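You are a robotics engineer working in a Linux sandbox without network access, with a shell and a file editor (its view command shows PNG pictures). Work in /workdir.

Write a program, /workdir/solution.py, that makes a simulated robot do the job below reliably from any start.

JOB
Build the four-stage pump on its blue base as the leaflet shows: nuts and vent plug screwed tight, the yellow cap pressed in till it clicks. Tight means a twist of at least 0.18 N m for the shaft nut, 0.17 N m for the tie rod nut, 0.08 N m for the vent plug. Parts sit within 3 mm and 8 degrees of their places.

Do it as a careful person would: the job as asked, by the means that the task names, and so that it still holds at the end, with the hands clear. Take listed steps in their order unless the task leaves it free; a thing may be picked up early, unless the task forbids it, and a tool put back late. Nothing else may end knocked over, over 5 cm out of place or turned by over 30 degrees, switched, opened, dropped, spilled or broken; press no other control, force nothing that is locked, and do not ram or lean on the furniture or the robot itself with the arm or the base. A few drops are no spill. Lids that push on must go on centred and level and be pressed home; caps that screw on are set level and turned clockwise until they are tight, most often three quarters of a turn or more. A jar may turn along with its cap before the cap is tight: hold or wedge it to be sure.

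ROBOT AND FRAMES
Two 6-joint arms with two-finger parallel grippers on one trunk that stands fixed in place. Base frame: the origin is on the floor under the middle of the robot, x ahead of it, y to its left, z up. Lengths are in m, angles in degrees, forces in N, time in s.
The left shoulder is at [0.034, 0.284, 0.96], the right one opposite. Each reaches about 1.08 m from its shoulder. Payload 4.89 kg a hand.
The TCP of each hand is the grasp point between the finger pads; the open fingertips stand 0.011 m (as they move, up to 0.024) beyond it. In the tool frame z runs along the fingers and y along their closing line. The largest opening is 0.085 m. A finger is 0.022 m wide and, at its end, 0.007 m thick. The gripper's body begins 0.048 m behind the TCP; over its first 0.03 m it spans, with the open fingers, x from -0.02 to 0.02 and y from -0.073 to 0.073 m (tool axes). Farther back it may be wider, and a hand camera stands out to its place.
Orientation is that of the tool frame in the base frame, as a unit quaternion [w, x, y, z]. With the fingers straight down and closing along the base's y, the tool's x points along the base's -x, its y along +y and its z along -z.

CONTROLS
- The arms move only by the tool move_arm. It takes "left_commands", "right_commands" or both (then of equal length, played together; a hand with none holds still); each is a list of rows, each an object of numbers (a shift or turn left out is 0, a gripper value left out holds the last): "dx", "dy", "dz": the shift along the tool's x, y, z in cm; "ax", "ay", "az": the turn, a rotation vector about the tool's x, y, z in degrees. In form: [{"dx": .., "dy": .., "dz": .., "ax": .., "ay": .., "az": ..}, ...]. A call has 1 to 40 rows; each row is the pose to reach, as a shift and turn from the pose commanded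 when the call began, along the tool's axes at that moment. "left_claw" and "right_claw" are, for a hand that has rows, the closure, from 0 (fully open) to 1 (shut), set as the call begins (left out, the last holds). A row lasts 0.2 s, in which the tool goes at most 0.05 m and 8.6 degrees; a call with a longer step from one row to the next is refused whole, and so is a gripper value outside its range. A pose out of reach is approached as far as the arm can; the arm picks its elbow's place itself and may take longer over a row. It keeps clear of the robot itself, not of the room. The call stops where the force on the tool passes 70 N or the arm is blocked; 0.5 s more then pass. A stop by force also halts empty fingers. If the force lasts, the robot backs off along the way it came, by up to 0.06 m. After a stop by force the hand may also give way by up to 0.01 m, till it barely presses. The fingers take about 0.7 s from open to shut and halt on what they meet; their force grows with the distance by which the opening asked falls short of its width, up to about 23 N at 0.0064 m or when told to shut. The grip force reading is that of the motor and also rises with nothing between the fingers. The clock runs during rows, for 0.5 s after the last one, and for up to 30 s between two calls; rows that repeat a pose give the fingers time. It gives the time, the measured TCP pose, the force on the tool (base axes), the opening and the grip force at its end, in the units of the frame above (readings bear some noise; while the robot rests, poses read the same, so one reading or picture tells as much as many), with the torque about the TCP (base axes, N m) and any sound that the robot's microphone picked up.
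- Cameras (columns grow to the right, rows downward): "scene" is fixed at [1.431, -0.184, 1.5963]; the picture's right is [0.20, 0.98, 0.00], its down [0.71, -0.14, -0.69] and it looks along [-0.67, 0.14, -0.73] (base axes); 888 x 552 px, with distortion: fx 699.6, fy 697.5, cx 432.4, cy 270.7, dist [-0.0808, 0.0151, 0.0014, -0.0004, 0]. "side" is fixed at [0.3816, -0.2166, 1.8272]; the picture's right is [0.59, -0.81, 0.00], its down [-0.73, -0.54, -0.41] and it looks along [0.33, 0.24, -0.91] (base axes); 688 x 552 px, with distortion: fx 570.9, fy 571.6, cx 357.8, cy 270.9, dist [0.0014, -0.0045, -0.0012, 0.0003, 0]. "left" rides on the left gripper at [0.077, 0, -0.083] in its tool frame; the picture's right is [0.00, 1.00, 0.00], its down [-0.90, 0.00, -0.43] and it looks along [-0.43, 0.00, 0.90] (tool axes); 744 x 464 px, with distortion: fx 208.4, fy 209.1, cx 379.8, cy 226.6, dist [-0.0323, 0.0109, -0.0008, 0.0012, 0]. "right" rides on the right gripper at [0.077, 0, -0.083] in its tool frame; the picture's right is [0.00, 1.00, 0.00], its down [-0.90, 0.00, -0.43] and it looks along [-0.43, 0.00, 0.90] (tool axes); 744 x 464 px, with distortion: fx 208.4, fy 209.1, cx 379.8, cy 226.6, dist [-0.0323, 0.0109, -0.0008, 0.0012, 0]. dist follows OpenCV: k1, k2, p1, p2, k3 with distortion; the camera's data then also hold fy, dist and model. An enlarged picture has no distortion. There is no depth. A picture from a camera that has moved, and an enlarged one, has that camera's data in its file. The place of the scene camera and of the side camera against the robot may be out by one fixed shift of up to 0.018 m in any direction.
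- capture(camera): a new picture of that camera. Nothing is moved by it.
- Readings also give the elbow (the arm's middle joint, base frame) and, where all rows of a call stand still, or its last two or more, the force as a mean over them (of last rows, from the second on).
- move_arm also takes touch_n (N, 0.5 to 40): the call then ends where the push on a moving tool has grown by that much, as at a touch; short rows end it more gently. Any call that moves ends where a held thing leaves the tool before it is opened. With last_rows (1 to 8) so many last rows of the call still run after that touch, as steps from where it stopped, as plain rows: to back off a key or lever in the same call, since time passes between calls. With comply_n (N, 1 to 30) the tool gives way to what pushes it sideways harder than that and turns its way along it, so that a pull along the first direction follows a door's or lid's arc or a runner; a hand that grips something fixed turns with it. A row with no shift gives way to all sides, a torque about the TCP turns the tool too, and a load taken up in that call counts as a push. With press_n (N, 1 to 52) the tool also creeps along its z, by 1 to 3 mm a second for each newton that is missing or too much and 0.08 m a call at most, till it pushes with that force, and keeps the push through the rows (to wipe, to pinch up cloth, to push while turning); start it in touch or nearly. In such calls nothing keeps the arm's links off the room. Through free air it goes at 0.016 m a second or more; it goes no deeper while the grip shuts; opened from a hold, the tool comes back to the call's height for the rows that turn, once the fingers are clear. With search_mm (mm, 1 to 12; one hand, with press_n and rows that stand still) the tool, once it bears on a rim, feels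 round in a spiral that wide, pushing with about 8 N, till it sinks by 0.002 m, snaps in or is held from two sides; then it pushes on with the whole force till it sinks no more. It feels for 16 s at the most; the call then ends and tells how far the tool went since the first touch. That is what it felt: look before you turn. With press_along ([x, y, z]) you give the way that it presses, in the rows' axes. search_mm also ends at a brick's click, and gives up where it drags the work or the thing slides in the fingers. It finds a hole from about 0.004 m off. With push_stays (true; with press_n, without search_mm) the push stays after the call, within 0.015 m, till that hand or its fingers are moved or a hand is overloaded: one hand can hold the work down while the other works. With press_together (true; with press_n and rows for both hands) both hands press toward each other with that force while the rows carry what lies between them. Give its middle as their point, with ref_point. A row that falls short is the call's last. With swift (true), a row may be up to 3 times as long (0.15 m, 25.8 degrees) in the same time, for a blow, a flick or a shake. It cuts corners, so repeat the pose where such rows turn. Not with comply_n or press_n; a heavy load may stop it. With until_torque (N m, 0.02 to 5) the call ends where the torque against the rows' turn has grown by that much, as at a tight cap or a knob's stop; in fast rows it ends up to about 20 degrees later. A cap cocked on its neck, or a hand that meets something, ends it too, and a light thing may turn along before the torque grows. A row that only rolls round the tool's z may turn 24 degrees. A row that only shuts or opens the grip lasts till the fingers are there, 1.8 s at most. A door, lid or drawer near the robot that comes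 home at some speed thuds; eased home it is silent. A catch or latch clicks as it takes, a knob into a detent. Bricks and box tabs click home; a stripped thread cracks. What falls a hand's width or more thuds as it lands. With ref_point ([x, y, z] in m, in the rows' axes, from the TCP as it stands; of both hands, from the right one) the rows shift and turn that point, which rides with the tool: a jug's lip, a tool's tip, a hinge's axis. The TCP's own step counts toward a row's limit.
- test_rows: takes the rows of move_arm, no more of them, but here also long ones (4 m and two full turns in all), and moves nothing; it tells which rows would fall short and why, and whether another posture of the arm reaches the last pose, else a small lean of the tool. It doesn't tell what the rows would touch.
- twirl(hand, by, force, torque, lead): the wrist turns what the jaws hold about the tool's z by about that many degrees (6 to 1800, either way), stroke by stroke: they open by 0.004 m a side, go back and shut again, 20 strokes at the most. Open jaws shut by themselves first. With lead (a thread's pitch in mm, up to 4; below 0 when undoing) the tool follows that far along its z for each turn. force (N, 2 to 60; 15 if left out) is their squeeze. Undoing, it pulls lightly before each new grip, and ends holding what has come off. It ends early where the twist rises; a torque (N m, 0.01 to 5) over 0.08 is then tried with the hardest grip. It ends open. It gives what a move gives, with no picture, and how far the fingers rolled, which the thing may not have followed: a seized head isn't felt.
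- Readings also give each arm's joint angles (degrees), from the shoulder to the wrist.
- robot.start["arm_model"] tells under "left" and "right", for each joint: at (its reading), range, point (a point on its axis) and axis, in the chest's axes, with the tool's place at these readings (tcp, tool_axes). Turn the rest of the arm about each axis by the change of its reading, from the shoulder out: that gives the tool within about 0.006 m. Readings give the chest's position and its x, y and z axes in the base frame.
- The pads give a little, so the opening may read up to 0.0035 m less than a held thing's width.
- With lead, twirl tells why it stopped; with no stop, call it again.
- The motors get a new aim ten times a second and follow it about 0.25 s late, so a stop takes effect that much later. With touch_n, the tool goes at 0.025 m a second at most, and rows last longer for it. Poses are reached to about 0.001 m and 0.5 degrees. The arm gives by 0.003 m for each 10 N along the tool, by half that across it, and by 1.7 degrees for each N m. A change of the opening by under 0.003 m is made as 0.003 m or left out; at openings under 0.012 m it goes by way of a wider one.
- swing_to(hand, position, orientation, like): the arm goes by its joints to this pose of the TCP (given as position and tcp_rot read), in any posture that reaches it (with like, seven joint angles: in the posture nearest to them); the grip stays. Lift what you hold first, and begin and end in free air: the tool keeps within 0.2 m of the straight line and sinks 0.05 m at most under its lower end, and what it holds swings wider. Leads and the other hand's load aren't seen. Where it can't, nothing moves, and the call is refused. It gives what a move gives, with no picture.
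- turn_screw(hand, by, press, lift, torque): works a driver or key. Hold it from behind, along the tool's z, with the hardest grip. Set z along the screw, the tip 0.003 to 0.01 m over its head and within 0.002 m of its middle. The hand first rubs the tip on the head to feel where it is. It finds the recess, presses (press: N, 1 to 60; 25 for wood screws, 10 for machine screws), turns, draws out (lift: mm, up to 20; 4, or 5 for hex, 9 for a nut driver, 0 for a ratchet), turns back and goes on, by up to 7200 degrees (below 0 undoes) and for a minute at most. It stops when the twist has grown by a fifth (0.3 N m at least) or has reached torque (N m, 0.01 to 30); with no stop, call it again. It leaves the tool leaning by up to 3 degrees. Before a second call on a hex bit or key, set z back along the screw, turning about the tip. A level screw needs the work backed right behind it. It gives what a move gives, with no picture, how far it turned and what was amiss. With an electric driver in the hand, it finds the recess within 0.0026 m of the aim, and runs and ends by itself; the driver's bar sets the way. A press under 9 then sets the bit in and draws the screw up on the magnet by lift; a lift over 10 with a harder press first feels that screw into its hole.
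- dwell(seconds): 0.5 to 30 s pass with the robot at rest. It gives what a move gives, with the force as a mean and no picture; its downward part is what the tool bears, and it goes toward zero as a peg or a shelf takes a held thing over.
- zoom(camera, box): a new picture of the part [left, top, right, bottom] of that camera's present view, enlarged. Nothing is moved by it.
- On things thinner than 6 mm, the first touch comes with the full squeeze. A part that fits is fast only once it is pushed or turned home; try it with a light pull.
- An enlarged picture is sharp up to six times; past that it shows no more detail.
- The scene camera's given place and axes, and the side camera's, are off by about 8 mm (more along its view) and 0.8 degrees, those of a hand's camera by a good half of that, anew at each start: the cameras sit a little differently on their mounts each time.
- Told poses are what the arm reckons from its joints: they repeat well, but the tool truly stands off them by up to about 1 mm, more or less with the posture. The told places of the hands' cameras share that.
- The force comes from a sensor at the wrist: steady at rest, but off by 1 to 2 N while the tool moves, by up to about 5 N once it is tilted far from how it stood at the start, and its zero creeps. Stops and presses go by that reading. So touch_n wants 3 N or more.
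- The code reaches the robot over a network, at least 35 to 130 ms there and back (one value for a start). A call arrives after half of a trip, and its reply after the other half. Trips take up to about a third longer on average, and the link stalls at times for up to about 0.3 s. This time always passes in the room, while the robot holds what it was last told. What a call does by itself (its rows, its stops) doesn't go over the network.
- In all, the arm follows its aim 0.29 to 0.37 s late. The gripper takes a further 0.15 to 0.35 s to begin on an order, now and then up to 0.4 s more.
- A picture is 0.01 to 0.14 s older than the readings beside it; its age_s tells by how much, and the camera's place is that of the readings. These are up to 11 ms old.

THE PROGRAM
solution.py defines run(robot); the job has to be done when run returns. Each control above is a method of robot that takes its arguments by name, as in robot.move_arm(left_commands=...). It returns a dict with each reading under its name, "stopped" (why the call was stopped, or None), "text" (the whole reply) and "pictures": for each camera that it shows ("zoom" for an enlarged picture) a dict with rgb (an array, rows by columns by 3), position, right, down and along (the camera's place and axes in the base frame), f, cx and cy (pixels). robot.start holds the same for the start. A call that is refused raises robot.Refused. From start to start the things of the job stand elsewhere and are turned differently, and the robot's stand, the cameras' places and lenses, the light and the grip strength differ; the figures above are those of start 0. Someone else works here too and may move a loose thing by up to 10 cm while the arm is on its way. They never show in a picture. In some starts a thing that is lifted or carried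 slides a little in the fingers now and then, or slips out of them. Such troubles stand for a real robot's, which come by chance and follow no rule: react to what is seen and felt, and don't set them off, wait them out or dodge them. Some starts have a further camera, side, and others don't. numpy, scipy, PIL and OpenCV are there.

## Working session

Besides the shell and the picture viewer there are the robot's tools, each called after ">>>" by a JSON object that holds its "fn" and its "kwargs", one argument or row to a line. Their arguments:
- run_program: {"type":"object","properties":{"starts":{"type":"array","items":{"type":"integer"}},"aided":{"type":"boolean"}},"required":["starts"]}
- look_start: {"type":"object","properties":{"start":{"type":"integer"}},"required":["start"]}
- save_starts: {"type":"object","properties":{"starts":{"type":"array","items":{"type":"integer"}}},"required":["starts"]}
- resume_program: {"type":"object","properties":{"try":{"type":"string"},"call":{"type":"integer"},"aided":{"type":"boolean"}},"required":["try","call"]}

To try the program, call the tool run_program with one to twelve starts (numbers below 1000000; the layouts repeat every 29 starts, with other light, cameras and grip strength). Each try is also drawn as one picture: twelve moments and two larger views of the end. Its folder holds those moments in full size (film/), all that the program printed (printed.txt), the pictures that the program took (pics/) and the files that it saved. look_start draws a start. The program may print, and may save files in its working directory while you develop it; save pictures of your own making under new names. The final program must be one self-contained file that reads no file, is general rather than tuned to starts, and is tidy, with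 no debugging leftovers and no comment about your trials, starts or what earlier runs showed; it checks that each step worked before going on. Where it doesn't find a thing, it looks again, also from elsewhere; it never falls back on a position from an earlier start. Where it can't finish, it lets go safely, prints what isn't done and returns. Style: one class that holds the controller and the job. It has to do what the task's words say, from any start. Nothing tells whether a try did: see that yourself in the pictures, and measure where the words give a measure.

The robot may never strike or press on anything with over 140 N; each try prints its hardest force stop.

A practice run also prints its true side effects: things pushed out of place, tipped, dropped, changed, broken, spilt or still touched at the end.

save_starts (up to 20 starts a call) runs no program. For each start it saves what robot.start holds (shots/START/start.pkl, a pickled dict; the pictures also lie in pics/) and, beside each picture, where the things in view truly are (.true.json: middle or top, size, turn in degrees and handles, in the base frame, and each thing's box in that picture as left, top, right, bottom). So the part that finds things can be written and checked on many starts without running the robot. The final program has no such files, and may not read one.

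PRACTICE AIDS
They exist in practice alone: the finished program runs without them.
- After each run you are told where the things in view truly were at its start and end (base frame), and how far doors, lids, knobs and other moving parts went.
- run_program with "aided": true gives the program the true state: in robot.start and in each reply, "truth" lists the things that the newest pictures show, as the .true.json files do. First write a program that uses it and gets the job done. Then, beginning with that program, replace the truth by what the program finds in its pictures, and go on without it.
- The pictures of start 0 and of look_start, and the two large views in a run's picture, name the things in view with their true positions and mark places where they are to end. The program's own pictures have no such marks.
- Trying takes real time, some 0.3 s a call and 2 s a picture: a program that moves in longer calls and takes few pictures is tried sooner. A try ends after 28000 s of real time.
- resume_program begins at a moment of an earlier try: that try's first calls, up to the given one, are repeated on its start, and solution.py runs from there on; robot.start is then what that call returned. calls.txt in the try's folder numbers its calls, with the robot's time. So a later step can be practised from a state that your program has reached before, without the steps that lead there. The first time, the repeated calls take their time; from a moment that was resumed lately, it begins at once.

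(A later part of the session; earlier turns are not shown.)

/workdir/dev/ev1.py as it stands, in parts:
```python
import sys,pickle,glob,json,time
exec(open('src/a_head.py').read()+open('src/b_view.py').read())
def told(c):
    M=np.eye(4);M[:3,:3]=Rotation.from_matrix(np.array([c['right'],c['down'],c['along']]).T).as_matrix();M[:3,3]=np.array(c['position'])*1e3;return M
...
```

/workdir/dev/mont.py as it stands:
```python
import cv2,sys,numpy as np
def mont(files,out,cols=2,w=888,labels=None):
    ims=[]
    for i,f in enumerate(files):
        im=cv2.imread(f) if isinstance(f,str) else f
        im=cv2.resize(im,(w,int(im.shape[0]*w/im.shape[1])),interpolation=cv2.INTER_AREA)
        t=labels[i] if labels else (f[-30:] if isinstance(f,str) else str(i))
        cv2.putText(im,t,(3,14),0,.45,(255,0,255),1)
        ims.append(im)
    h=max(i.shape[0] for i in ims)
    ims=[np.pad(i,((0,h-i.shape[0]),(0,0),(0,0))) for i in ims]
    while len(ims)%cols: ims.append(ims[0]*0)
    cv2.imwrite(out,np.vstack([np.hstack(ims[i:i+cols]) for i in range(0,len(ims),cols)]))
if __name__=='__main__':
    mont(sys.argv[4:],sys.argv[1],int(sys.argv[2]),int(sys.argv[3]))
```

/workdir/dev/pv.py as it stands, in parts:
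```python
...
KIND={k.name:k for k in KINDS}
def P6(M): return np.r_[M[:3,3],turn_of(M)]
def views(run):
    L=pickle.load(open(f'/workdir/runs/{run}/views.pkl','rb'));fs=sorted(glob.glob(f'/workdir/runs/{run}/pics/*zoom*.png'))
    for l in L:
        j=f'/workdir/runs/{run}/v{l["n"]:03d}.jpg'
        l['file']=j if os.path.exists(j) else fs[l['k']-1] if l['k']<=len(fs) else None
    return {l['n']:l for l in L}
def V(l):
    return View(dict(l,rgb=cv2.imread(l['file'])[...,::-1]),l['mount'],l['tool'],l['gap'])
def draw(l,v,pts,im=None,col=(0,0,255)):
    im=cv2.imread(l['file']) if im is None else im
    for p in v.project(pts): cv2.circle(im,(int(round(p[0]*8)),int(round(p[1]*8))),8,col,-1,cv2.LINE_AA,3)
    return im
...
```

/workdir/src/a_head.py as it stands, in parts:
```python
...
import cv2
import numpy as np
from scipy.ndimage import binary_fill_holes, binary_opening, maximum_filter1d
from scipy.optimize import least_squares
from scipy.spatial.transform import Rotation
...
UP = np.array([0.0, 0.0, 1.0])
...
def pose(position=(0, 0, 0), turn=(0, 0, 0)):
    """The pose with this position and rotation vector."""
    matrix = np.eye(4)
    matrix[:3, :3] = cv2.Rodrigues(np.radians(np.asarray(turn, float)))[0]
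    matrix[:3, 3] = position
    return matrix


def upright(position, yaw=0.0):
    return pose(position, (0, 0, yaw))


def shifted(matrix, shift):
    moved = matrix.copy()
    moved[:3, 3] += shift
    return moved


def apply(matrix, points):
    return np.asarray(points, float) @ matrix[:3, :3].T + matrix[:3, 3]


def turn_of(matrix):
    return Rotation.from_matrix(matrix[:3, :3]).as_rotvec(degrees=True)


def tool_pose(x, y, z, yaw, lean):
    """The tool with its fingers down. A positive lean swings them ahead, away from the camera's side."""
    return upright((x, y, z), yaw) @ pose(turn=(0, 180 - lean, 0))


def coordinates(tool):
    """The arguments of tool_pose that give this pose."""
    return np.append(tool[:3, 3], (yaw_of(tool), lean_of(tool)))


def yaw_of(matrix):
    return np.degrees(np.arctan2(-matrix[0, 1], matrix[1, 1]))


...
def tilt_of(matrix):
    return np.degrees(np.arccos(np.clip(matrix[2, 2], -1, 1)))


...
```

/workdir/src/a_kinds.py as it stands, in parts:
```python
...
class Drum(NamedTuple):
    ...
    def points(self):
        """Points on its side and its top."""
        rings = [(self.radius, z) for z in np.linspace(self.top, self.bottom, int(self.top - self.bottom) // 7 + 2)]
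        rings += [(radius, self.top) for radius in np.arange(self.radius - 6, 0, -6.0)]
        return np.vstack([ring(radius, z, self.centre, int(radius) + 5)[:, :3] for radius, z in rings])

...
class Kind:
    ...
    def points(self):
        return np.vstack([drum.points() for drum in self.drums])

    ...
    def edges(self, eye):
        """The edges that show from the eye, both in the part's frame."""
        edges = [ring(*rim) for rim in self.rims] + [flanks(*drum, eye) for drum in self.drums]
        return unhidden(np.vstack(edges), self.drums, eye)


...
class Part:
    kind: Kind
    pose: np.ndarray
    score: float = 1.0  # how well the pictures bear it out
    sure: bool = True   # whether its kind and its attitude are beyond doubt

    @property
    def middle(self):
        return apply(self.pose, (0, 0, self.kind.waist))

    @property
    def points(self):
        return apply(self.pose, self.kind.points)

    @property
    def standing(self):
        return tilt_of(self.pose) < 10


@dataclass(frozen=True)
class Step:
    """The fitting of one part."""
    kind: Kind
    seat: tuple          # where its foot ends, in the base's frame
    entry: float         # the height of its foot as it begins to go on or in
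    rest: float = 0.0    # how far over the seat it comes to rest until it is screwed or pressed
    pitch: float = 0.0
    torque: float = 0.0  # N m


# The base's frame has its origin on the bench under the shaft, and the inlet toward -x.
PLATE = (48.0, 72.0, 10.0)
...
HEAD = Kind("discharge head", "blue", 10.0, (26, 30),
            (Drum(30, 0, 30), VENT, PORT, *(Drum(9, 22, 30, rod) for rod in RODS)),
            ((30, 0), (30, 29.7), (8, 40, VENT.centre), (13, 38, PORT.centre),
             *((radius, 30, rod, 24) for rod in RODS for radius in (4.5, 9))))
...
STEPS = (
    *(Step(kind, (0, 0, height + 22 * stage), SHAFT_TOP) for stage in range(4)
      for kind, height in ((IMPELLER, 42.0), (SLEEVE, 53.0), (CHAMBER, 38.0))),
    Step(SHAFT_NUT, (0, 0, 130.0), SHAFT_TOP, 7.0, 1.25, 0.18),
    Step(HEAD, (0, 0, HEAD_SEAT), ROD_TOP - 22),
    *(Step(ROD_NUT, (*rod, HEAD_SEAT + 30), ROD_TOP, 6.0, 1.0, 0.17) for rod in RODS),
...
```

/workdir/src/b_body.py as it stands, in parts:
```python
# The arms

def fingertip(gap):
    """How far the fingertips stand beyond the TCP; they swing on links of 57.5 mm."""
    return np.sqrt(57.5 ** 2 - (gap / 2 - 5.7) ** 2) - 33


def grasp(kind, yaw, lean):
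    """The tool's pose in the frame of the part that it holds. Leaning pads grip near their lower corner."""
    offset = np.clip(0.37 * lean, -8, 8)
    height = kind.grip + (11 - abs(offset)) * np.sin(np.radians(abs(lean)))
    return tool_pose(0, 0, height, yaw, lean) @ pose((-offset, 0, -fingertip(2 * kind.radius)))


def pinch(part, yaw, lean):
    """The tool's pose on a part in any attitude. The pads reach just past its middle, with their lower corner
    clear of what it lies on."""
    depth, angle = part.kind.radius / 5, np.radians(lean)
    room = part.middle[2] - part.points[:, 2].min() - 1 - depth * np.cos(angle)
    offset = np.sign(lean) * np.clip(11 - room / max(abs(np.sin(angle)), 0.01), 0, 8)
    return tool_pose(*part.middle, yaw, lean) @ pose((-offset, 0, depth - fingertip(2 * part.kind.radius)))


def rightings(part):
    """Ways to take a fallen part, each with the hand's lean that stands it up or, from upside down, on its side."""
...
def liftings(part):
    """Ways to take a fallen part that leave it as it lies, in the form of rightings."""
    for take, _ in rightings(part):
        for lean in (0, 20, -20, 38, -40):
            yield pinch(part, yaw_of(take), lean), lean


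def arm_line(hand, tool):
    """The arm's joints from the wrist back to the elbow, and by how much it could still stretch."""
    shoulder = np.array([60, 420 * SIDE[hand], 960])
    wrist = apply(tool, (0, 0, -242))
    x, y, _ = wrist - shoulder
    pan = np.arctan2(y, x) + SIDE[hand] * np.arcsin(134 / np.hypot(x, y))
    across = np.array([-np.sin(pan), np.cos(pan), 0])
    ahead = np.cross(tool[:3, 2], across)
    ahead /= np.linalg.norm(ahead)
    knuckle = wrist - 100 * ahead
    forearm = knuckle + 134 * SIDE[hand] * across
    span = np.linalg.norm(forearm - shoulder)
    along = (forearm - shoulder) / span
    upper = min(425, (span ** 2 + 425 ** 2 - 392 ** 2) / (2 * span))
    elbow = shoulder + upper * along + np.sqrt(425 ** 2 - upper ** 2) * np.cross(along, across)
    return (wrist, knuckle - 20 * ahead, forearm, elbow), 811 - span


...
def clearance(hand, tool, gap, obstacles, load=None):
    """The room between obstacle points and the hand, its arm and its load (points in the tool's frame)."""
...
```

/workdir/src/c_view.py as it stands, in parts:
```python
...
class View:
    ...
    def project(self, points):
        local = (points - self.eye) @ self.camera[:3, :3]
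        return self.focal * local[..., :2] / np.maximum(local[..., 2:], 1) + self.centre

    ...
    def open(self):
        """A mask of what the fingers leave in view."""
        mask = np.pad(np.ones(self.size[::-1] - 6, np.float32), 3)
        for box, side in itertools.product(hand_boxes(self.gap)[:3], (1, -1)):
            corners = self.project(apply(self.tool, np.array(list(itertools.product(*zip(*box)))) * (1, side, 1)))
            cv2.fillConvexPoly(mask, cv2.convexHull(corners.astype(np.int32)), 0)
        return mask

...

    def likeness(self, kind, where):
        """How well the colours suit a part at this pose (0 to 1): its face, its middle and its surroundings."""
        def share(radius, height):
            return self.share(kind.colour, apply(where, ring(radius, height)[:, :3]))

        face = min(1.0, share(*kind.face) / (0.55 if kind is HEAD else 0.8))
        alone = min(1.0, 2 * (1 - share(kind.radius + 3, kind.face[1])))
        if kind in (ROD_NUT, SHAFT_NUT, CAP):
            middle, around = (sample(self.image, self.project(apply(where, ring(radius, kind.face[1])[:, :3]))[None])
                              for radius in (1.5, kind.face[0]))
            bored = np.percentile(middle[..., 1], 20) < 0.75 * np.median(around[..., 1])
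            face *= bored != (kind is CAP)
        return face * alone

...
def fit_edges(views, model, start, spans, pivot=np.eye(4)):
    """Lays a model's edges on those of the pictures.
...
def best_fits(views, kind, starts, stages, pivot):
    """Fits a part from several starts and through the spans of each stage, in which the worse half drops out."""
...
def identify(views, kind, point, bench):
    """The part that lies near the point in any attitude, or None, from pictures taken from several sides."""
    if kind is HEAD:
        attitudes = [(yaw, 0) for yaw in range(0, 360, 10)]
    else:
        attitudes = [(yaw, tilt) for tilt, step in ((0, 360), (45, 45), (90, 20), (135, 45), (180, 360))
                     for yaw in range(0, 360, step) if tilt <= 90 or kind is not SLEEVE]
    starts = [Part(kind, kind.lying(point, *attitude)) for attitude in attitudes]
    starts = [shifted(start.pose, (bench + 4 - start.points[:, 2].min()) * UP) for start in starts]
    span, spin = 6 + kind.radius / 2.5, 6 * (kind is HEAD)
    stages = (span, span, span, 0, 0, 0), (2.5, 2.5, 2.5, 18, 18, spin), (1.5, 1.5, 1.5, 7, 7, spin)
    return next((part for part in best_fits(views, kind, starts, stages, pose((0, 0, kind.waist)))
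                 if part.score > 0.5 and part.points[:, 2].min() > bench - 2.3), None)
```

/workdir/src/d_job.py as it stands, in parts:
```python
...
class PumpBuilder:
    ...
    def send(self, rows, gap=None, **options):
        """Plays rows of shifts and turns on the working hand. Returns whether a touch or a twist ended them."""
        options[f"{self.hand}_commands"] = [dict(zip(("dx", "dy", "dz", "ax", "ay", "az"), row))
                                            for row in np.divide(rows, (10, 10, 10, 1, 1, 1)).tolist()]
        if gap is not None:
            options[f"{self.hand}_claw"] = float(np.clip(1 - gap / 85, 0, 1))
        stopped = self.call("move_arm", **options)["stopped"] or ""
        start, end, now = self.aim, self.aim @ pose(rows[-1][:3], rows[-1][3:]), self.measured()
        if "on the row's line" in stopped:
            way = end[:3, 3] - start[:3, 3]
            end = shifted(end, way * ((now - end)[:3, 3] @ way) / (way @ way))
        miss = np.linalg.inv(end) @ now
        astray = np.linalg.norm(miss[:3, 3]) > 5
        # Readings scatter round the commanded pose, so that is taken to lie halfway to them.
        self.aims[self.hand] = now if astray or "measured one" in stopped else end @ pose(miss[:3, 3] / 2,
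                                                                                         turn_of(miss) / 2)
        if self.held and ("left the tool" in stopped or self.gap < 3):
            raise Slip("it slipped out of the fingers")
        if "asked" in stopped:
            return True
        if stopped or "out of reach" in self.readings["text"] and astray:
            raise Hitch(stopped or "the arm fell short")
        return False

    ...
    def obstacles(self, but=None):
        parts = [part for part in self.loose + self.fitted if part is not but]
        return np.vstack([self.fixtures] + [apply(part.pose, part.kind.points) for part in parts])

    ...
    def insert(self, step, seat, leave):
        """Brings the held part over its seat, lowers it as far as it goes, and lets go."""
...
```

View /workdir/start0/pics/000_scene.png

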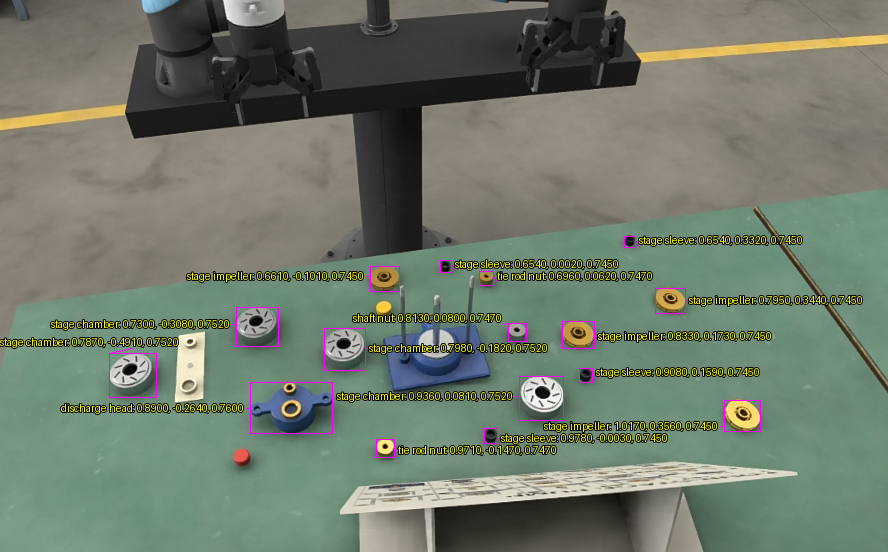

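```bash
cd /workdir && ls runs runs/013* | head -60; cat dev/pv.py dev/ev6.py dev/ev7.py dev/ev5.py
```

```text
runs:
002_start0
003_start0
004_start0
005_start0
006_start0
006_start1
006_start2
006_start4
007_start0
007_start11
007_start12
007_start16
007_start18
007_start3
007_start5
007_start8
008_start4
009_start4
010_start4
011_start4
012_start4
013_start0
013_start11
013_start4
014_start16
014_start3
014_start5
014_start8

runs/013_start0:
calls.txt
film
film.png
log.txt
pics
printed.txt
solution.py
states.pkl.gz
views.pkl

runs/013_start11:
calls.txt
film
film.png
log.txt
pics
printed.txt
solution.py
states.pkl.gz
views.pkl

runs/013_start4:
calls.txt
film
film.png
log.txt
pics
printed.txt
solution.py
"""helpers to look at a run's views"""
import sys,pickle,glob,json,time,os
sys.path.insert(0,'/workdir/dev')
exec('\n'.join(open(f).read() for f in sorted(glob.glob('/workdir/src/*.py'))))
from mont import mont
np.set_printoptions(precision=2,suppress=True,linewidth=200)
KIND={k.name:k for k in KINDS}
def P6(M): return np.r_[M[:3,3],turn_of(M)]
def views(run):
    L=pickle.load(open(f'/workdir/runs/{run}/views.pkl','rb'));fs=sorted(glob.glob(f'/workdir/runs/{run}/pics/*zoom*.png'))
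    for l in L:
        j=f'/workdir/runs/{run}/v{l["n"]:03d}.jpg'
        l['file']=j if os.path.exists(j) else fs[l['k']-1] if l['k']<=len(fs) else None
    return {l['n']:l for l in L}
def V(l):
    return View(dict(l,rgb=cv2.imread(l['file'])[...,::-1]),l['mount'],l['tool'],l['gap'])
def draw(l,v,pts,im=None,col=(0,0,255)):
    im=cv2.imread(l['file']) if im is None else im
    for p in v.project(pts): cv2.circle(im,(int(round(p[0]*8)),int(round(p[1]*8))),8,col,-1,cv2.LINE_AA,3)
    return im
if __name__=='__main__':
    L=views(sys.argv[1]);ns=[int(a) for a in sys.argv[4:]]
    mont([L[n]['file'] for n in ns],'/tmp/m.png',int(sys.argv[2]),int(sys.argv[3]),[f"{n} {L[n]['who']}" for n in ns])
from pv import *
def cases():
    for s in (16,3,5,8):
        L=views(f'014_start{s}');E=[l for l in L.values() if 'yaw' in l]
        for i in range(0,len(E),3): yield s,E[i:i+3]
def identify(vs,kind,point,bench,verbose=False):
    span=5+kind.radius/2.5
    attitudes=[(0,0),(0,180)]+[(yaw,tilt) for tilt,step in ((45,45),(90,20),(135,45)) for yaw in range(0,360,step)]
    fits=[]
    for yaw,tilt in attitudes:
        start=kind.lying(point,yaw,tilt); start[2,3]+=bench+2-apply(start,kind.points)[:,2].min()
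        fits.append(fit_edges(vs,kind.edges,start,(span,span,span,0,0,0)))
    for keep,spans in ((12,(2.5,2.5,2.5,18,18,0)),(6,(1.5,1.5,1.5,7,7,0))):
        fits=[fit_edges(vs,kind.edges,p,spans) for p,s in sorted(fits,key=lambda f:-f[1])[:keep]]
    out=[(s,tilt_of(p),apply(p,kind.points)[:,2].min()-bench,p) for p,s in fits]
    return sorted(out,key=lambda o:-o[0]*(o[2]>-1.5))
if __name__=='__main__':
  ims=[]
  for s,ls in cases():
    t=time.time();vs=[V(l) for l in ls];l=ls[1];k=KIND[l['kind']]
    o=identify(vs,k,l['P'],l['bench']);print(s,l['n'],k.name,[(round(a,2),round(b),round(c,1)) for a,b,c,_ in o[:5]].__repr__().replace('np.float64',''),round(time.time()-t,1))
    p=o[0][3];v=vs[1];im=cv2.imread(l['file']);P=apply(p,(0,0,k.waist));c=v.project(P);r=(k.radius+10)*v.focal/np.linalg.norm(P-v.eye)
    M=np.array([[r/85,0,c[0]-r],[0,r/85,c[1]-r]]);im=cv2.warpAffine(im,M,(170,170),flags=cv2.WARP_INVERSE_MAP|cv2.INTER_AREA)
    for q in (v.project(apply(p,k.edges(apply(np.linalg.inv(p),v.eye))[:,:3]))-c+r)*85/r: cv2.circle(im,(int(q[0]*8),int(q[1]*8)),5,(255,0,255),-1,cv2.LINE_AA,3)
    cv2.putText(im,f"{s}/{l['n']} {o[0][0]:.2f}",(2,12),0,0.42,(255,255,255),1);ims.append(im)
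  while len(ims)%9: ims.append(ims[0]*0)
  cv2.imwrite('/tmp/m.png',np.vstack([np.hstack(ims[i:i+9]) for i in range(0,len(ims),9)]))
from pv import *
from collections import defaultdict
import dataclasses
D=defaultdict(list)
for r in ('013_start0','013_start4','013_start11'):
    for n,l in views(r).items():
        if l['who']=='check_held' and l['file'] and (r,n) not in (('013_start0',165),('013_start11',237)): D[l['held'][0]].append((V(l),l['tool']@l['held'][1]))
def bias(k):
    o=[]
    for v,w in D[k.name]:
        w,s=fit_edges([v],k.edges,w,(2,2,0,0,0,0));p,s=fit_edges([v],k.edges,w,(7,0,7,0,12,0));p,s=fit_edges([v],k.edges,p,(1.5,0,1.5,0,3,0));o.append(np.r_[P6(np.linalg.inv(w)@p)[[0,2,4]],s])
    return np.median(o,0),np.std(o,0),len(o)
for k in KINDS:
    if not D[k.name]: continue
    print(k.name,*bias(k))
    if k is HEAD: continue
    for rim in k.rims:
        o=[]
        for v,w in D[k.name]:
            w,s=fit_edges([v],k.edges,w,(2,2,0,0,0,0));eye=apply(np.linalg.inv(w),v.eye)
            p,s=fit_edges([v],lambda e:unhidden(ring(*rim,count=120),k.drums,e),w,(1,0,1.5,0,0,0))
            if s>0:
                c=(np.linalg.inv(w)@p)[:3,3]+(0,0,rim[1]); t=eye[0]/(eye[0]-c[0]); o.append((rim[0]*t,eye[2]+(c[2]-eye[2])*t,s))
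        if o: print('   ',rim,np.median(o,0),np.std(o,0))
from pv import *
from collections import defaultdict
def truth(i):
    th={}
    for f in glob.glob(f'/workdir/shots/{i}/pics/*.true.json'):
        for t in json.load(open(f))['things']: th[tuple(t['centre'])]=t
    return list(th.values())
def tcp(c):
    h=c['cam'];q=c['st'][h+'_tcp_rot'];return pose(np.array(c['st'][h+'_position'])*1e3,Rotation.from_quat(q[1:]+q[:1]).as_rotvec(degrees=True))
def V7(c): return View(c,np.eye(4),tcp(c),c['st'][c['cam']+'_finger_gap']*1e3)
if __name__=='__main__':
  G=defaultdict(list);F=defaultdict(list);M=defaultdict(list);t0=time.time();n=0
  for i in (0,3,5,8,11,12,16,18):
    T=truth(i);bs=[]
    for j,c in enumerate(pickle.load(open(f'runs/007_start{i}/shots.pkl','rb'))):
        if c['tag']!='survey':continue
        v=V7(c);ps=v.find_parts(740);n+=1
        b,s=v.find_base(740)
        if b is not None: bs.append((*b[:2,3].round().tolist(),round(yaw_of(b)),round(s,2)))
        for p in ps:
            t=min(T,key=lambda t:np.linalg.norm(np.array(t['centre'][:2])*1e3-p.pose[:2,3])); d=np.linalg.norm(np.array(t['centre'][:2])*1e3-p.pose[:2,3])
            if d<20 and p.kind.name in t['name']: G[p.kind.name].append(p.score)
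            elif d>20 and p.kind in(CAP,PLUG): G[p.kind.name].append(p.score)
            else: F[p.kind.name,t['name'] if d<35 else '-'].append(p.score)
        for t in T:
            P=np.array(t['centre'])*1e3
            if v.shows(P+ring(t['size'][0]*500+10,0)[:,:3]).all() and not any(p.kind.name in t['name'] and np.linalg.norm(P[:2]-p.pose[:2,3])<20 for p in ps): M[t['name']].append((i,j))
    print(i,bs)
  for k,x in G.items():print('good',k,len(x),np.percentile(x,[0,10,50,100]).round(2))
  for k,x in F.items():print('false',k,len(x),np.percentile(x,[0,50,90,100]).round(2))
  print(dict(M),(time.time()-t0)/n)
```

```bash
cd /workdir && grep -n "STEP" runs/013_start4/log.txt | tr '\n' ';'; echo; awk '/STEP 12/,/STEP 14/' runs/013_start4/log.txt | cut -c1-210 | sed 's/move_arm //' | head -60
```

```text
65:STEP 0 impeller at call 61 ;87:STEP 1 sleeve at call 74 ;109:STEP 2 chamber at call 87 ;131:STEP 3 impeller at call 100 ;153:STEP 4 sleeve at call 113 ;175:STEP 5 chamber at call 126 ;197:STEP 6 impeller at call 139 ;219:STEP 7 sleeve at call 152 ;241:STEP 8 chamber at call 165 ;264:STEP 9 impeller at call 179 ;287:STEP 10 sleeve at call 193 ;309:STEP 11 chamber at call 206 ;332:STEP 12 shaft nut at call 220 ;392:STEP 13 discharge head at call 271 ;414:STEP 14 tie rod nut at call 284 ;465:STEP 15 tie rod nut at call 326 ;553:STEP 16 vent plug at call 405 ;572:STEP 16 vent plug at call 417 ;623:STEP 17 cap at call 459 ;642:STEP 17 cap at call 471 ;
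STEP 12 shaft nut at call 220 
  221 t465.8 send r 34 {} [ 560.   -520.   1019.7    -0.11    0.23] F[0.5, 0.8, -0.2] T[-0.09, 0.11, 0.04] gap 68.3 @375
PLAN left shaft nut [677.33 383.08 739.08   0.     0.     0.  ] 0.90 take [677.33 383.08 768.62  -0.     0.  ] leave [835.21 100.5  898.62 -49.89   0.  ] 
  222 t469.0 send l 12 {} [676.8  382.5  818.6    0.11  -0.23] F[0.7, -0.7, 0.4] T[0.1, 0.08, -0.03] gap 24.8 @377
  223 t470.5 send l 1 {'left_claw': 0.53} [676.7  382.6  818.7    0.11  -0.23] F[0.6, -0.7, 0.4] T[0.1, 0.07, -0.03] gap 40.0 @378
  224 pick zoom @378
  225 t471.9 send l 1 {} [677.8  383.1  790.8    0.11  -0.23] F[0.2, -0.7, 0.2] T[0.09, 0.01, -0.03] gap 40.0 @379
  226 t473.6 send l 1 {'touch_n': 8} [677.8  383.1  769.2    0.11  -0.23] F[0.0, -0.8, 0.4] T[0.11, -0.01, -0.03] gap 40.0 @380
  227 t475.2 send l 1 {'left_claw': 1.0} [677.6  383.2  769.2    0.11   0.23] F[0.5, -0.1, 1.0] T[0.08, 0.02, -0.03] gap 25.7 @381
  228 pick zoom @382
  229 t480.9 send l 22 {} [834.3   99.8  921.1  -50.05   0.  ] F[0.0, -0.6, -0.3] T[0.08, -0.02, -0.03] gap 25.7 @388
  230 check_held zoom @388
HELD [ 0.13  0.03 29.96] [-0.05  0.07  0.    0.    0.   -0.  ] 0.98 
HELD [ 0.13  0.03 29.96] [ 0.02  0.08 -0.1   0.    0.   -0.  ] 0.98 
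HELD [ 0.13  0.03 29.96] [-0.07  0.07 -0.01  0.    0.15 -0.  ] 0.98 
   truth ([0.834, 0.099, 0.899], 0, [0.892, 0.906]) [834.34 100.01 891.15] @388
  231 t482.1 send l 1 {} [834.5  100.2  916.7  -50.05   0.  ] F[0.5, -0.6, -0.4] T[0.09, 0.07, -0.03] gap 25.7 @389
  232 t483.8 send l 5 {'touch_n': 5} [835.3  100.8  906.   -50.05   0.1 ] F[0.5, -1.0, 0.8] T[0.15, 0.01, -0.04] gap 25.1 stopped in row 5 (left hand): the force on the tool changed by as much as was a
  233 t485.0 send l 1 {'left_claw': 0.6} [835.3  100.7  906.1  -50.05   0.1 ] F[0.4, -1.2, 0.6] T[0.17, 0.04, -0.03] gap 34.3 @396
FOOT 7.5 
  234 t487.7 send l 9 {} [835.5  100.4  899.5  152.12   0.11] F[0.4, -1.1, -0.1] T[0.15, 0.06, -0.03] gap 34.3 @397
  235 t489.3 send l 1 {'left_claw': 1.0} [835.5  100.5  899.6  152.12   0.11] F[0.6, -0.4, 0.1] T[0.11, 0.05, -0.02] gap 25.7 @400
  236 t493.4 send l 14 {'until_torque': 0.12} [ 835.4   100.5   898.6  -177.94   -0.12] F[3.9, -0.7, 0.1] T[0.15, 0.08, 0.0] gap 25.7 @416
  237 t494.8 send l 1 {'left_claw': 0.6} [ 834.5   100.1   898.7  -178.05   -0.11] F[0.4, -0.9, -0.1] T[0.12, 0.06, -0.03] gap 34.3 @419
  238 t498.5 send l 14 {} [835.1  100.   900.2  151.87  -0.25] F[0.6, -1.0, 0.0] T[0.15, 0.07, -0.04] gap 34.3 @421
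  239 t500.0 send l 1 {'left_claw': 1.0} [835.4  100.5  900.2  151.87  -0.25] F[1.3, 1.0, 0.0] T[0.1, 0.04, -0.02] gap 25.7 @424
  240 t503.6 send l 14 {'until_torque': 0.12} [ 835.5   100.6   898.9  -177.94    0.12] F[0.6, -0.9, -0.3] T[0.11, 0.06, -0.01] gap 25.7 @438
  241 t505.0 send l 1 {'left_claw': 0.6} [ 835.4   100.6   898.5  -178.05    0.12] F[0.0, -1.0, -0.4] T[0.14, -0.01, -0.03] gap 34.0 @441
  242 t508.6 send l 14 {} [835.4  100.6  899.7  151.65  -0.19] F[0.0, -1.0, -0.1] T[0.15, 0.0, -0.03] gap 34.0 @443
  243 t510.1 send l 1 {'left_claw': 1.0} [835.5  100.7  899.8  151.76  -0.19] F[0.4, -0.8, 0.2] T[0.17, 0.0, -0.01] gap 25.7 @446
  244 t513.8 send l 14 {'until_torque': 0.12} [ 835.1   100.5   898.7  -178.51   -0.11] F[3.3, 0.2, 0.1] T[0.08, 0.02, -0.01] gap 25.7 @461
  245 t515.2 send l 1 {'left_claw': 0.6} [ 834.5   100.    898.6  -178.17   -0.11] F[0.4, -1.0, 0.1] T[0.14, 0.06, -0.03] gap 34.3 @464
  246 t518.8 send l 14 {} [835.2  100.2  899.8  151.76   0.06] F[0.2, -0.9, -0.2] T[0.13, 0.02, -0.03] gap 34.3 @466
  247 t520.3 send l 1 {'left_claw': 1.0} [835.3  100.4  899.9  151.76   0.06] F[0.5, 0.1, 0.0] T[0.13, -0.03, -0.01] gap 25.7 @469
  248 t523.9 send l 14 {'until_torque': 0.12} [ 835.1   100.5   898.7  -178.17   -0.11] F[0.3, -0.6, -0.1] T[0.09, -0.01, 0.01] gap 25.7 @483
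  249 t525.4 send l 1 {'left_claw': 0.6} [ 835.1   100.5   898.7  -178.28   -0.11] F[0.2, -0.7, -0.2] T[0.11, 0.01, -0.01] gap 34.3 @486
  250 t529.0 send l 14 {} [835.1  100.5  899.2  151.62   0.08] F[0.1, -0.8, -0.3] T[0.11, 0.0, -0.04] gap 34.3 @488
  251 t530.7 send l 1 {'left_claw': 1.0} [835.   100.5  899.5  151.62  -0.17] F[-0.1, -1.2, 0.5] T[0.15, 0.0, -0.01] gap 25.7 @491
  252 t534.3 send l 14 {'until_torque': 0.12} [ 835.3   100.7   898.6  -178.05   -0.11] F[-0.1, -0.9, 0.1] T[0.14, -0.03, 0.0] gap 25.1 @506
  253 t535.8 send l 1 {'left_claw': 0.6} [ 835.3   100.7   898.7  -178.17   -0.11] F[0.2, -1.1, 0.0] T[0.16, 0.03, -0.02] gap 34.3 @509
  254 t539.4 send l 14 {} [835.2  100.5  899.9  151.87   0.08] F[0.3, -0.6, -0.4] T[0.09, 0.02, -0.02] gap 34.3 @511
  255 t541.0 send l 1 {'left_claw': 1.0} [835.2  100.6  899.7  151.98   0.08] F[-0.1, -0.3, 0.3] T[0.14, -0.03, -0.04] gap 25.1 @516
  256 t545.0 send l 14 {'until_torque': 0.12} [ 835.3   100.5   898.7  -178.05   -0.  ] F[-0.1, -0.7, 0.1] T[0.11, -0.02, 0.0] gap 25.1 @534
  257 t546.4 send l 1 {'left_claw': 0.6} [ 835.3   100.5   898.7  -178.05   -0.  ] F[0.0, -0.8, -0.1] T[0.1, 0.0, -0.03] gap 34.3 @536
  258 t550.1 send l 14 {} [835.   100.5  899.4  151.76  -0.22] F[0.1, -0.9, -0.2] T[0.12, 0.01, -0.04] gap 34.3 @538
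  259 t551.8 send l 1 {'left_claw': 1.0} [835.   100.6  899.6  151.87  -0.22] F[-0.3, -0.6, 0.4] T[0.17, -0.04, -0.01] gap 25.1 @542
  260 t554.3 send l 14 {'until_torque': 0.12} [835.1  100.6  899.   -35.64   0.04] F[-0.1, -0.6, -0.1] T[0.08, -0.07, 0.02] gap 25.1 stopped in row 10 (left hand): the torque grew by the amount asked; 
  261 t555.7 send l 1 {'left_claw': 0.6} [835.1  100.6  899.   -30.27   0.03] F[-0.3, -0.6, -0.2] T[0.07, -0.05, -0.03] gap 34.3 @557
  262 t558.2 send l 8 {} [835.1  100.5  899.5  151.76   0.08] F[0.3, -0.8, -0.3] T[0.11, 0.03, -0.02] gap 34.3 @558
  263 t559.8 send l 1 {'left_claw': 1.0} [835.1  100.5  899.5  151.76   0.11] F[0.2, -0.3, -0.2] T[0.07, 0.03, -0.02] gap 25.7 @562
  264 t561.0 send l 28 {'until_torque': 0.2} [835.1  100.5  899.4  143.17   0.11] F[0.2, -0.9, -0.4] T[0.14, 0.02, -0.03] gap 25.1 stopped in row 3 (left hand): the torque grew by the amount asked; the
  265 t562.4 send l 1 {'left_claw': 0.6} [835.1  100.5  899.4  143.64   0.11] F[0.3, -0.9, -0.3] T[0.12, 0.04, -0.02] gap 34.3 @569
  266 t563.7 send l 2 {} [835.1  100.5  899.5  106.99   0.09] F[-0.1, -1.2, -0.2] T[0.16, -0.04, -0.03] gap 34.3 @570
  267 t565.1 send l 1 {'left_claw': 1.0} [835.1  100.5  899.5  106.99   0.09] F[0.0, -1.1, -0.1] T[0.16, 0.0, -0.02] gap 25.7 @573
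  268 t575.8 send l 31 {'until_torque': 0.31} [ 835.2   100.6   898.9  -132.61    0.21] F[-0.1, -0.8, -0.2] T[0.11, -0.03, 0.23] gap 25.7 @613
  269 t577.2 send l 1 {'left_claw': 0.6} [ 835.2   100.6   898.9  -132.82    0.21] F[-0.4, -0.9, -0.5] T[0.13, -0.05, -0.02] gap 34.3 @616
  270 t579.2 send l 6 {} [835.6  100.7  898.6  -13.55   0.13] F[-0.1, -0.6, -0.1] T[0.09, -0.03, -0.02] gap 34.3 @617
  271 seated zoom @618
SEAT [ 0.53  0.09 -0.88] 0.93 
   cpu 0.7 @618
```

```bash
cd /workdir && awk '/STEP 15/,/STEP 17/' runs/013_start4/log.txt | grep -E "until_torque|STEP|SEAT|FOOT" | cut -c1-190 | sed 's/move_arm //'; awk '/STEP 17/,0' runs/013_start4/log.txt | tail -16 | cut -c1-330 | sed 's/move_arm //'; ls runs/013_start4/film
```

```text
STEP 15 tie rod nut at call 326 
FOOT 6.1 
  341 t722.1 send l 14 {'until_torque': 0.12} [835.4   53.4  922.6  178.97   0.12] F[0.0, -0.9, 0.2] T[0.13, -0.01, 0.0] gap 21.6 @898
  345 t732.3 send l 14 {'until_torque': 0.12} [835.5   53.5  921.8  178.74   0.12] F[0.4, -1.4, 0.1] T[0.19, 0.01, 0.01] gap 21.6 @925
  349 t742.4 send l 14 {'until_torque': 0.12} [835.4   53.6  923.2  178.74  -0.11] F[0.7, -1.6, 3.0] T[0.2, 0.02, -0.01] gap 21.6 @954
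  353 t752.9 send l 14 {'until_torque': 0.12} [834.8   53.5  922.   178.62   0.  ] F[0.1, -1.1, -0.1] T[0.18, 0.03, 0.0] gap 21.3 @986
  357 t763.1 send l 14 {'until_torque': 0.12} [835.7   53.5  922.8  178.4   -0.11] F[1.5, -2.0, 2.8] T[0.21, 0.09, 0.0] gap 21.6 @1018
  361 t775.4 send l 14 {'until_torque': 0.12} [835.1   53.6  922.   178.74  -0.23] F[0.6, -1.6, 0.2] T[0.25, 0.05, 0.04] gap 21.3 @1060
  365 t783.3 send l 14 {'until_torque': 0.12} [835.4   53.1  923.3  111.51   0.22] F[0.4, -1.5, 0.5] T[0.21, 0.01, -0.08] gap 21.3 stopped in row 3 (left hand): the torque grew by t
SEAT [ 0.59 -0.07 -0.27] 0.98 
  373 t797.9 send l 28 {'until_torque': 0.19} [835.4   53.6  922.5   66.33   0.1 ] F[0.2, -0.8, 0.3] T[0.11, 0.02, -0.15] gap 21.3 stopped in row 8 (left hand): the torque grew by t
  377 t812.2 send l 31 {'until_torque': 0.3} [ 835.3    53.4   922.   -135.95    0.04] F[0.2, -1.1, 0.6] T[0.14, 0.06, 0.07] gap 21.9 @1172
  384 t834.4 send l 28 {'until_torque': 0.19} [ 835.3   147.7   922.7  -174.84    0.11] F[-0.3, -1.1, 0.5] T[0.13, -0.04, 0.16] gap 21.6 @1241
  388 t842.4 send l 28 {'until_torque': 0.19} [835.2  147.4  923.4  129.84  -0.06] F[-0.2, -1.2, 0.0] T[0.17, -0.01, -0.06] gap 21.6 stopped in row 3 (left hand): the torque grew by
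  392 t857.0 send l 31 {'until_torque': 0.3} [ 835.4   147.9   922.1  -129.95   -0.11] F[-0.7, -1.1, 0.8] T[0.15, -0.07, 0.04] gap 21.6 @1322
  399 t869.3 send l 28 {'until_torque': 0.19} [835.4   53.8  922.6  145.81   0.08] F[-0.2, -0.6, 0.3] T[0.09, -0.09, -0.05] gap 21.6 stopped in row 2 (left hand): the torque grew by
  403 t883.1 send l 31 {'until_torque': 0.3} [ 835.6    53.8   922.4  -135.95    0.06] F[-0.1, -0.9, 0.3] T[0.13, -0.01, 0.07] gap 21.9 @1400
STEP 16 vent plug at call 405 
STEP 16 vent plug at call 417 
FOOT 3.7 
  436 t956.2 send l 14 {'until_torque': 0.12} [ 816.6   100.8   930.5  -178.28    0.  ] F[-0.8, -1.2, 0.8] T[0.12, -0.07, -0.01] gap 19.7 @1489
  440 t966.1 send l 14 {'until_torque': 0.12} [ 816.1   101.    930.8  -178.4     0.11] F[-0.6, -0.6, 0.5] T[0.08, -0.01, 0.01] gap 20.0 @1518
  444 t976.2 send l 14 {'until_torque': 0.12} [ 816.   100.8  931.1 -178.4   -0. ] F[-0.7, -0.4, 0.8] T[0.05, -0.03, 0.02] gap 19.7 @1547
  448 t984.5 send l 14 {'until_torque': 0.12} [816.1  101.1  932.2   53.75  -0.05] F[0.1, -0.5, 1.6] T[0.08, 0.03, -0.06] gap 19.7 stopped in row 6 (left hand): the torque grew by t
  452 t990.5 send l 28 {'until_torque': 0.1} [816.   101.   932.5  144.25   0.04] F[-0.7, -0.6, 0.5] T[0.08, -0.05, -0.13] gap 19.7 stopped in row 3 (left hand): the torque grew by 
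  456 t996.9 send l 31 {'until_torque': 0.21} [816.1  101.1  932.3   81.4   -0.07] F[0.3, -0.6, 0.7] T[0.05, 0.01, -0.11] gap 20.0 stopped in row 4 (left hand): the torque grew by t
SEAT [ 0.61  0.13 -1.7 ] 1.0 
STEP 17 cap at call 459 
   truth None [849.68 100.28 912.26] @1645
  485 t1055.6 send l 1 {} [849.2 100.  937.9   0.    0. ] F[-0.1, -1.0, 0.6] T[0.13, -0.02, -0.01] gap 23.5 @1646
  486 t1057.0 send l 3 {'touch_n': 5} [848.2  100.4  929.1    0.     0.11] F[0.3, -0.2, 2.7] T[0.06, 0.0, -0.01] gap 23.5 @1650
  487 t1058.2 send l 1 {'left_claw': 0.62} [848.1  100.5  928.     0.     0.11] F[-0.2, -0.6, 1.2] T[0.08, -0.03, 0.0] gap 32.7 @1654
FOOT -0.2 
  488 t1059.3 send l 1 {} [847.8  100.6  947.6    0.     0.11] F[-0.4, -0.7, 0.4] T[0.1, -0.06, -0.02] gap 32.7 @1654
  489 t1060.9 send l 1 {'left_claw': 1.0} [847.9 100.5 947.6   0.    0. ] F[-0.1, -0.4, 0.5] T[0.06, -0.03, -0.02] gap 0.0 @1655
  490 t1062.6 send l 4 {} [848.9 100.9 945.9   0.    0. ] F[-0.5, -0.2, 0.5] T[0.03, -0.08, -0.01] gap 0.0 @1657
  491 t1064.2 send l 4 {'touch_n': 4} [849.  100.7 937.4   0.    0. ] F[-0.3, -0.1, 1.5] T[0.0, -0.04, -0.01] gap 0.0 stopped in row 4 (left hand): the force on the tool changed by as much as was asked; the commanded pose now lies on the row's line, as far along as the tool got @1661
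  492 t1066.2 send l 6 {'press_n': 25} [849.4  101.   936.    -0.     0.46] F[-3.1, 0.9, 24.9] T[0.08, 0.11, 0.0] gap 0.0 heard: snap @1672
  493 t1067.4 send l 1 {} [849.1  100.7  954.2    0.     0.11] F[-0.2, -0.5, 0.7] T[0.06, -0.02, -0.02] gap 0.0 @1676
  494 t1069.0 send l 1 {'left_claw': 0.41} [849.1  100.7  954.2    0.46   0.  ] F[-0.2, -0.6, 0.6] T[0.08, -0.02, -0.02] gap 49.7 @1677
  495 seated zoom @1677
SEAT [ 0.23  0.46 -1.08] 0.97 
   cpu 1.2 @1677
  496 t1075.3 send l 26 {} [ 559.8   519.7  1018.     -0.12    0.23] F[-0.1, -0.7, 0.4] T[0.1, -0.02, 0.0] gap 49.7 @1680
00_0s.png
01_41s.png
02_80s.png
03_132s.png
04_193s.png
05_270s.png
06_335s.png
07_469s.png
08_652s.png
09_857s.png
10_950s.png
11_1075s.png
```

```bash
cd /workdir && cp src/d_job.py dev/d_job_013.txt && python3 - <<'EOF'
import re
def sub(f,a,b):
    s=open(f).read(); assert s.count(a)==1,(f,a,s.count(a)); open(f,'w').write(s.replace(a,b))
sub('src/a_head.py','''def apply(matrix, points):''','''def turned(matrix, yaw):
    """The pose, turned round the vertical through its origin."""
    return upright(matrix[:3, 3], yaw) @ shifted(matrix, -matrix[:3, 3])


def apply(matrix, points):''')
sub('src/a_head.py','import numpy as np\n','import numpy as np\nfrom numpy.linalg import inv, norm\n')
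sub('src/a_kinds.py','''    sure: bool = True   # whether its kind and its attitude are beyond doubt
''','''    sure: bool = True   # whether its kind and its attitude are beyond doubt
    level: float = 0.0  # how far over the bench it lies
''')
sub('src/a_kinds.py','''        return tilt_of(self.pose) < 10
''','''        return tilt_of(self.pose) < 10

    @property
    def bottom(self):
        return self.points[:, 2].min()

    def overlaps(self, other):
        return norm((self.middle - other.middle)[:2]) < 0.8 * (self.kind.radius + other.kind.radius)

    def rest_on(self, bench):
        """Sets the pose to rights: at its level over the bench, and quite upright if it stands."""
        if self.standing:
            self.pose = upright(self.middle, yaw_of(self.pose))
        self.pose = shifted(self.pose, (bench + self.level - self.bottom) * UP)
''')
sub('src/b_body.py','part.middle[2] - part.points[:, 2].min() - 1','part.middle[2] - part.bottom - 1')
sub('src/b_body.py','''def arm_line(hand, tool):''','''def handlings(part):
    """All ways to take a part and set it down elsewhere, in the form of rightings, the best first."""
    if not part.standing:
        return itertools.chain(rightings(part), liftings(part))
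    return ((part.pose @ grasp(part.kind, yaw, lean) @ pose((shift, 0, 0)), lean)
            for shift, lean in [(0, lean) for lean in LEANS] + [(6, 0), (-6, 0)] for yaw in range(0, 360, 10))


def placing(goal, held):
    """The tool's pose that brings a part to the goal; held is the part's pose in the tool's frame."""
    tool = tool_pose(*coordinates(goal @ inv(held)))
    return shifted(tool, (goal - tool @ held)[:3, 3])


def arm_line(hand, tool):''')
sub('src/b_body.py','''# The arms
''','''# The arms

YAWS = range(-130, 131, 10)
LEANS = (0, 2, 4, 7, 10, 14, 18, 22, 26, 30, 34, 38, 42)

''')
open('src/b_body.py','a').write('''

def roomy(hand, tools, kind, play, obstacles, rise, needed):
    """Those of the poses that the hand, open by the play round a part, can take with the needed room
    and leave by the rise, the roomiest first."""
    rated = []
    for tool in tools:
        if abs(yaw_of(tool)) < max(YAWS) + 5 and all(arm_line(hand, shifted(tool, z * UP))[1] > 0 for z in (rise, 0)):
            tips = apply(tool, [(x, 0, fingertip(2 * kind.radius)) for x in (-11, 11)])[:, 2].min()
            room = min(clearance(hand, tool, 2 * kind.radius + play, obstacles[obstacles[:, 2] > tips + 0.5]), 8)
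            if room > needed:
                rated.append((room - abs(yaw_of(tool)) / 200, tool))
    return [tool for _, tool in sorted(rated, key=lambda rating: -rating[0])]
''')
sub('src/c_view.py','''    def likeness(self, kind, where):''','''    def follow(self, part, span):
        """The part, moved on the level by up to the span until it lies on its edges in the picture."""
        level = pose((0, 0, part.kind.waist), -turn_of(part.pose))
        spin = 0 if part.standing and part.kind is not HEAD else span
        return Part(part.kind, *fit_edges([self], part.kind.edges, part.pose, (span, span, 0, 0, 0, spin), level))

    def likeness(self, kind, where):''')
sub('src/c_view.py','start.points[:, 2].min()','start.bottom')
sub('src/c_view.py','part.points[:, 2].min()','part.bottom')
for f in ('src/a_head.py','src/a_kinds.py','src/b_body.py','src/c_view.py'):
    s=open(f).read().replace('np.linalg.inv(','inv(').replace('np.linalg.norm(','norm(');open(f,'w').write(s)
EOF
cd dev && cat > ev9.py <<'EOF'
from pv import *
from collections import defaultdict
# held fits and seat fits on run 013
D=defaultdict(list);S=defaultdict(list)
for r in ('013_start0','013_start4','013_start11'):
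    last=None
    for n,l in views(r).items():
        if l['who']=='pick': last=l
        if l['who']=='check_held' and l['file']:
            k=KIND[l['held'][0]];v0=V(last);p0=v0.follow(Part(k,last['tool']@l['held'][1]),2.5);held=inv(v0.told)@p0.pose
            v=V(l);w=v.told@held;pivot=inv(l['held'][1]);pivot[:3,3]=(0,0,k.waist)
            same,s=fit_edges([v],k.edges,w,(2,2,0,0,0,0),pivot);t=time.time()
            starts=[w@pivot@pose((x,0,z))@inv(pivot) for x in (-5,0,5) for z in (-5,0,5)]
            sp=3*(k is HEAD)
            b=best_fits([v],k,starts,((3,0,3,0,10,sp),(1,0.7,1,0,3,sp/2)),pivot)[0]
            d=P6(inv(w@pivot)@b.pose@pivot)
            row=np.r_[p0.score,s,norm((same-w)[:3,3]),b.score,d[[0,2,4]],time.time()-t]
            if row[2]>0.4: print(r,n,k.name,row)
            else: D[k.name].append(row)
        if l['who']=='seated' and l['file']:
            st=STEPS[l['step']];k=st.kind;v=V(l);seat=l['base']@pose(st.seat)
            p,s=fit_edges([v],k.edges,seat,(1.5,1.5,4,0,0,0));q,s2=fit_edges([v],k.edges,p,(1,1,1,4,4,0),pose((0,0,k.waist)))
            S[k.name].append(np.r_[(p-seat)[:3,3],s,(q-seat)[2,3],tilt_of(q),s2])
print('pick support, same support, shift, best, dx dz tilt, time')
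for k,x in D.items(): print(k,len(x),np.min(x,0),np.max(x,0))
print('seat dx dy dz s | dz tilt s')
for k,x in S.items(): print(k,len(x),np.min(x,0),np.max(x,0))
EOF
python3 ev9.py
```

```text
013_start0 165 sleeve [ 1.    0.93  2.27  1.   -0.22 -2.9   0.08  0.15]
013_start11 237 chamber [ 0.93  0.43  2.52  0.95  0.05  3.35 -2.44  0.11]
pick support, same support, shift, best, dx dz tilt, time
impeller 12 [ 0.91  0.92  0.    0.96  0.08 -0.91 -0.37  0.18] [ 0.97  0.97  0.35  0.99  0.78 -0.06  0.39  0.32]
sleeve 12 [ 0.93  0.95  0.    0.95 -0.39 -0.24 -0.48  0.09] [1.   1.   0.07 1.   0.17 0.58 0.11 0.17]
chamber 12 [ 0.82  0.91  0.02  0.9  -0.47 -0.51 -0.15  0.11] [0.93 1.   0.09 1.   0.39 0.74 0.23 0.2 ]
shaft nut 2 [ 0.94  0.95  0.06  0.96 -0.09 -0.17 -0.15  0.21] [0.96 0.97 0.08 0.97 0.11 0.22 0.13 0.22]
discharge head 2 [ 0.76  0.76  0.03  0.8  -0.12 -0.11 -0.34  0.48] [ 0.84  0.81  0.06  0.82  0.01 -0.07 -0.19  0.55]
tie rod nut 5 [ 0.94  0.96  0.01  0.96 -0.15 -0.36 -0.41  0.16] [0.98 0.99 0.04 0.99 0.24 0.23 0.05 0.2 ]
vent plug 3 [ 0.98  0.96  0.    0.98 -2.45  0.95  0.07  0.1 ] [ 1.    0.98  0.08  1.   -0.53  5.05  3.6   0.13]
cap 3 [ 1.    1.    0.02  1.   -1.25  0.71  0.33  0.09] [ 1.    1.    0.05  1.   -0.38  2.45  1.9   0.11]
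seat dx dy dz s | dz tilt s
impeller 12 [-0.11 -0.55 -0.44  0.84 -0.71  0.02  0.83] [0.84 0.42 0.42 0.89 0.32 0.78 0.91]
sleeve 12 [-0.38 -0.32 -0.41  0.87 -0.46  0.05  0.87] [0.66 0.43 0.21 0.96 0.23 0.34 0.96]
chamber 11 [-1.19 -0.28 -0.39  0.8  -0.35  0.03  0.81] [0.47 0.54 0.52 0.91 0.57 0.3  0.91]
shaft nut 2 [ 0.06  0.09 -0.88  0.92 -0.57  0.74  0.94] [0.53 0.27 0.04 0.93 0.2  0.92 0.94]
discharge head 2 [ 0.28  0.03 -0.03  0.78 -0.04  0.03  0.78] [0.36 0.55 0.05 0.8  0.06 0.04 0.8 ]
tie rod nut 4 [-0.46 -0.08  0.22  0.93  0.34  0.13  0.93] [-0.18  0.1   0.79  0.99  0.87  0.55  0.99]
vent plug 2 [-0.99  0.2   0.84  1.    0.79  0.32  1.  ] [-0.7   0.41  0.89  1.    0.98  0.33  1.  ]
cap 2 [-0.05  0.14 -0.36  1.   -0.35  0.27  0.91] [-0.02  0.44  0.4   1.    2.58  8.38  1.  ]
```

```bash
cd /workdir/dev && cat > /tmp/t.py <<'EOF'
import sys;sys.path.insert(0,'/workdir/dev')
from pv import *
ims=[]
for r in ('013_start0','013_start4'):
    for n,l in views(r).items():
        if l['who']=='check_held' and l['file'] and l['held'][0] in('cap','vent plug'):
            k=KIND[l['held'][0]];v=V(l);p=v.follow(Part(k,l['tool']@l['held'][1]),2);w=p.pose;pivot=inv(l['held'][1]);pivot[:3,3]=(0,0,k.waist)
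            starts=[w@pivot@pose((x,0,z))@inv(pivot) for x in (-5,0,5) for z in (-5,0,5)]
            B=best_fits([v],k,starts,((3,0,3,0,10,0),(1,0.7,1,0,3,0)),pivot)
            print(r,n,k.name,[np.r_[P6(inv(w@pivot)@b.pose@pivot)[[0,2,4]],b.score] for b in B[:3]])
            im=draw(l,v,apply(w,k.edges(apply(inv(w),v.eye))[:,:3]),col=(255,0,0));c=v.project(p.middle).astype(int)
            ims.append(im[max(0,c[1]-170):,c[0]-150:c[0]+150][:340])
cv2.imwrite('/tmp/m.png',np.hstack([ims[i] for i in (0,1,2,3,4)]))
EOF
python3 /tmp/t.py
```

```text
013_start0 456 vent plug [array([-2.27,  3.83,  1.24,  0.98]), array([-2.28,  3.84,  1.24,  0.98]), array([-2.07,  3.5 ,  1.12,  0.98])]
013_start0 497 cap [array([-0.38,  0.72,  0.5 ,  1.  ]), array([-0.3 ,  0.57,  0.46,  1.  ]), array([-0.38,  0.72,  0.49,  1.  ])]
013_start4 415 vent plug [array([-2.58,  5.29,  3.46,  1.  ]), array([-2.56,  5.22,  3.33,  1.  ]), array([-2.57,  5.24,  3.46,  1.  ])]
013_start4 430 vent plug [array([-0.87,  1.49,  0.09,  1.  ]), array([-0.73,  1.25,  0.06,  1.  ]), array([-0.87,  1.49,  0.09,  1.  ])]
013_start4 469 cap [array([-1.09,  2.28,  2.  ,  1.  ]), array([-0.03,  0.01, -0.28,  1.  ]), array([-0.03,  0.01, -0.28,  1.  ])]
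013_start4 484 cap [array([-0.53,  1.  ,  0.42,  1.  ]), array([-0.5 ,  0.95,  0.4 ,  1.  ]), array([-0.44,  0.85,  0.41,  1.  ])]
```

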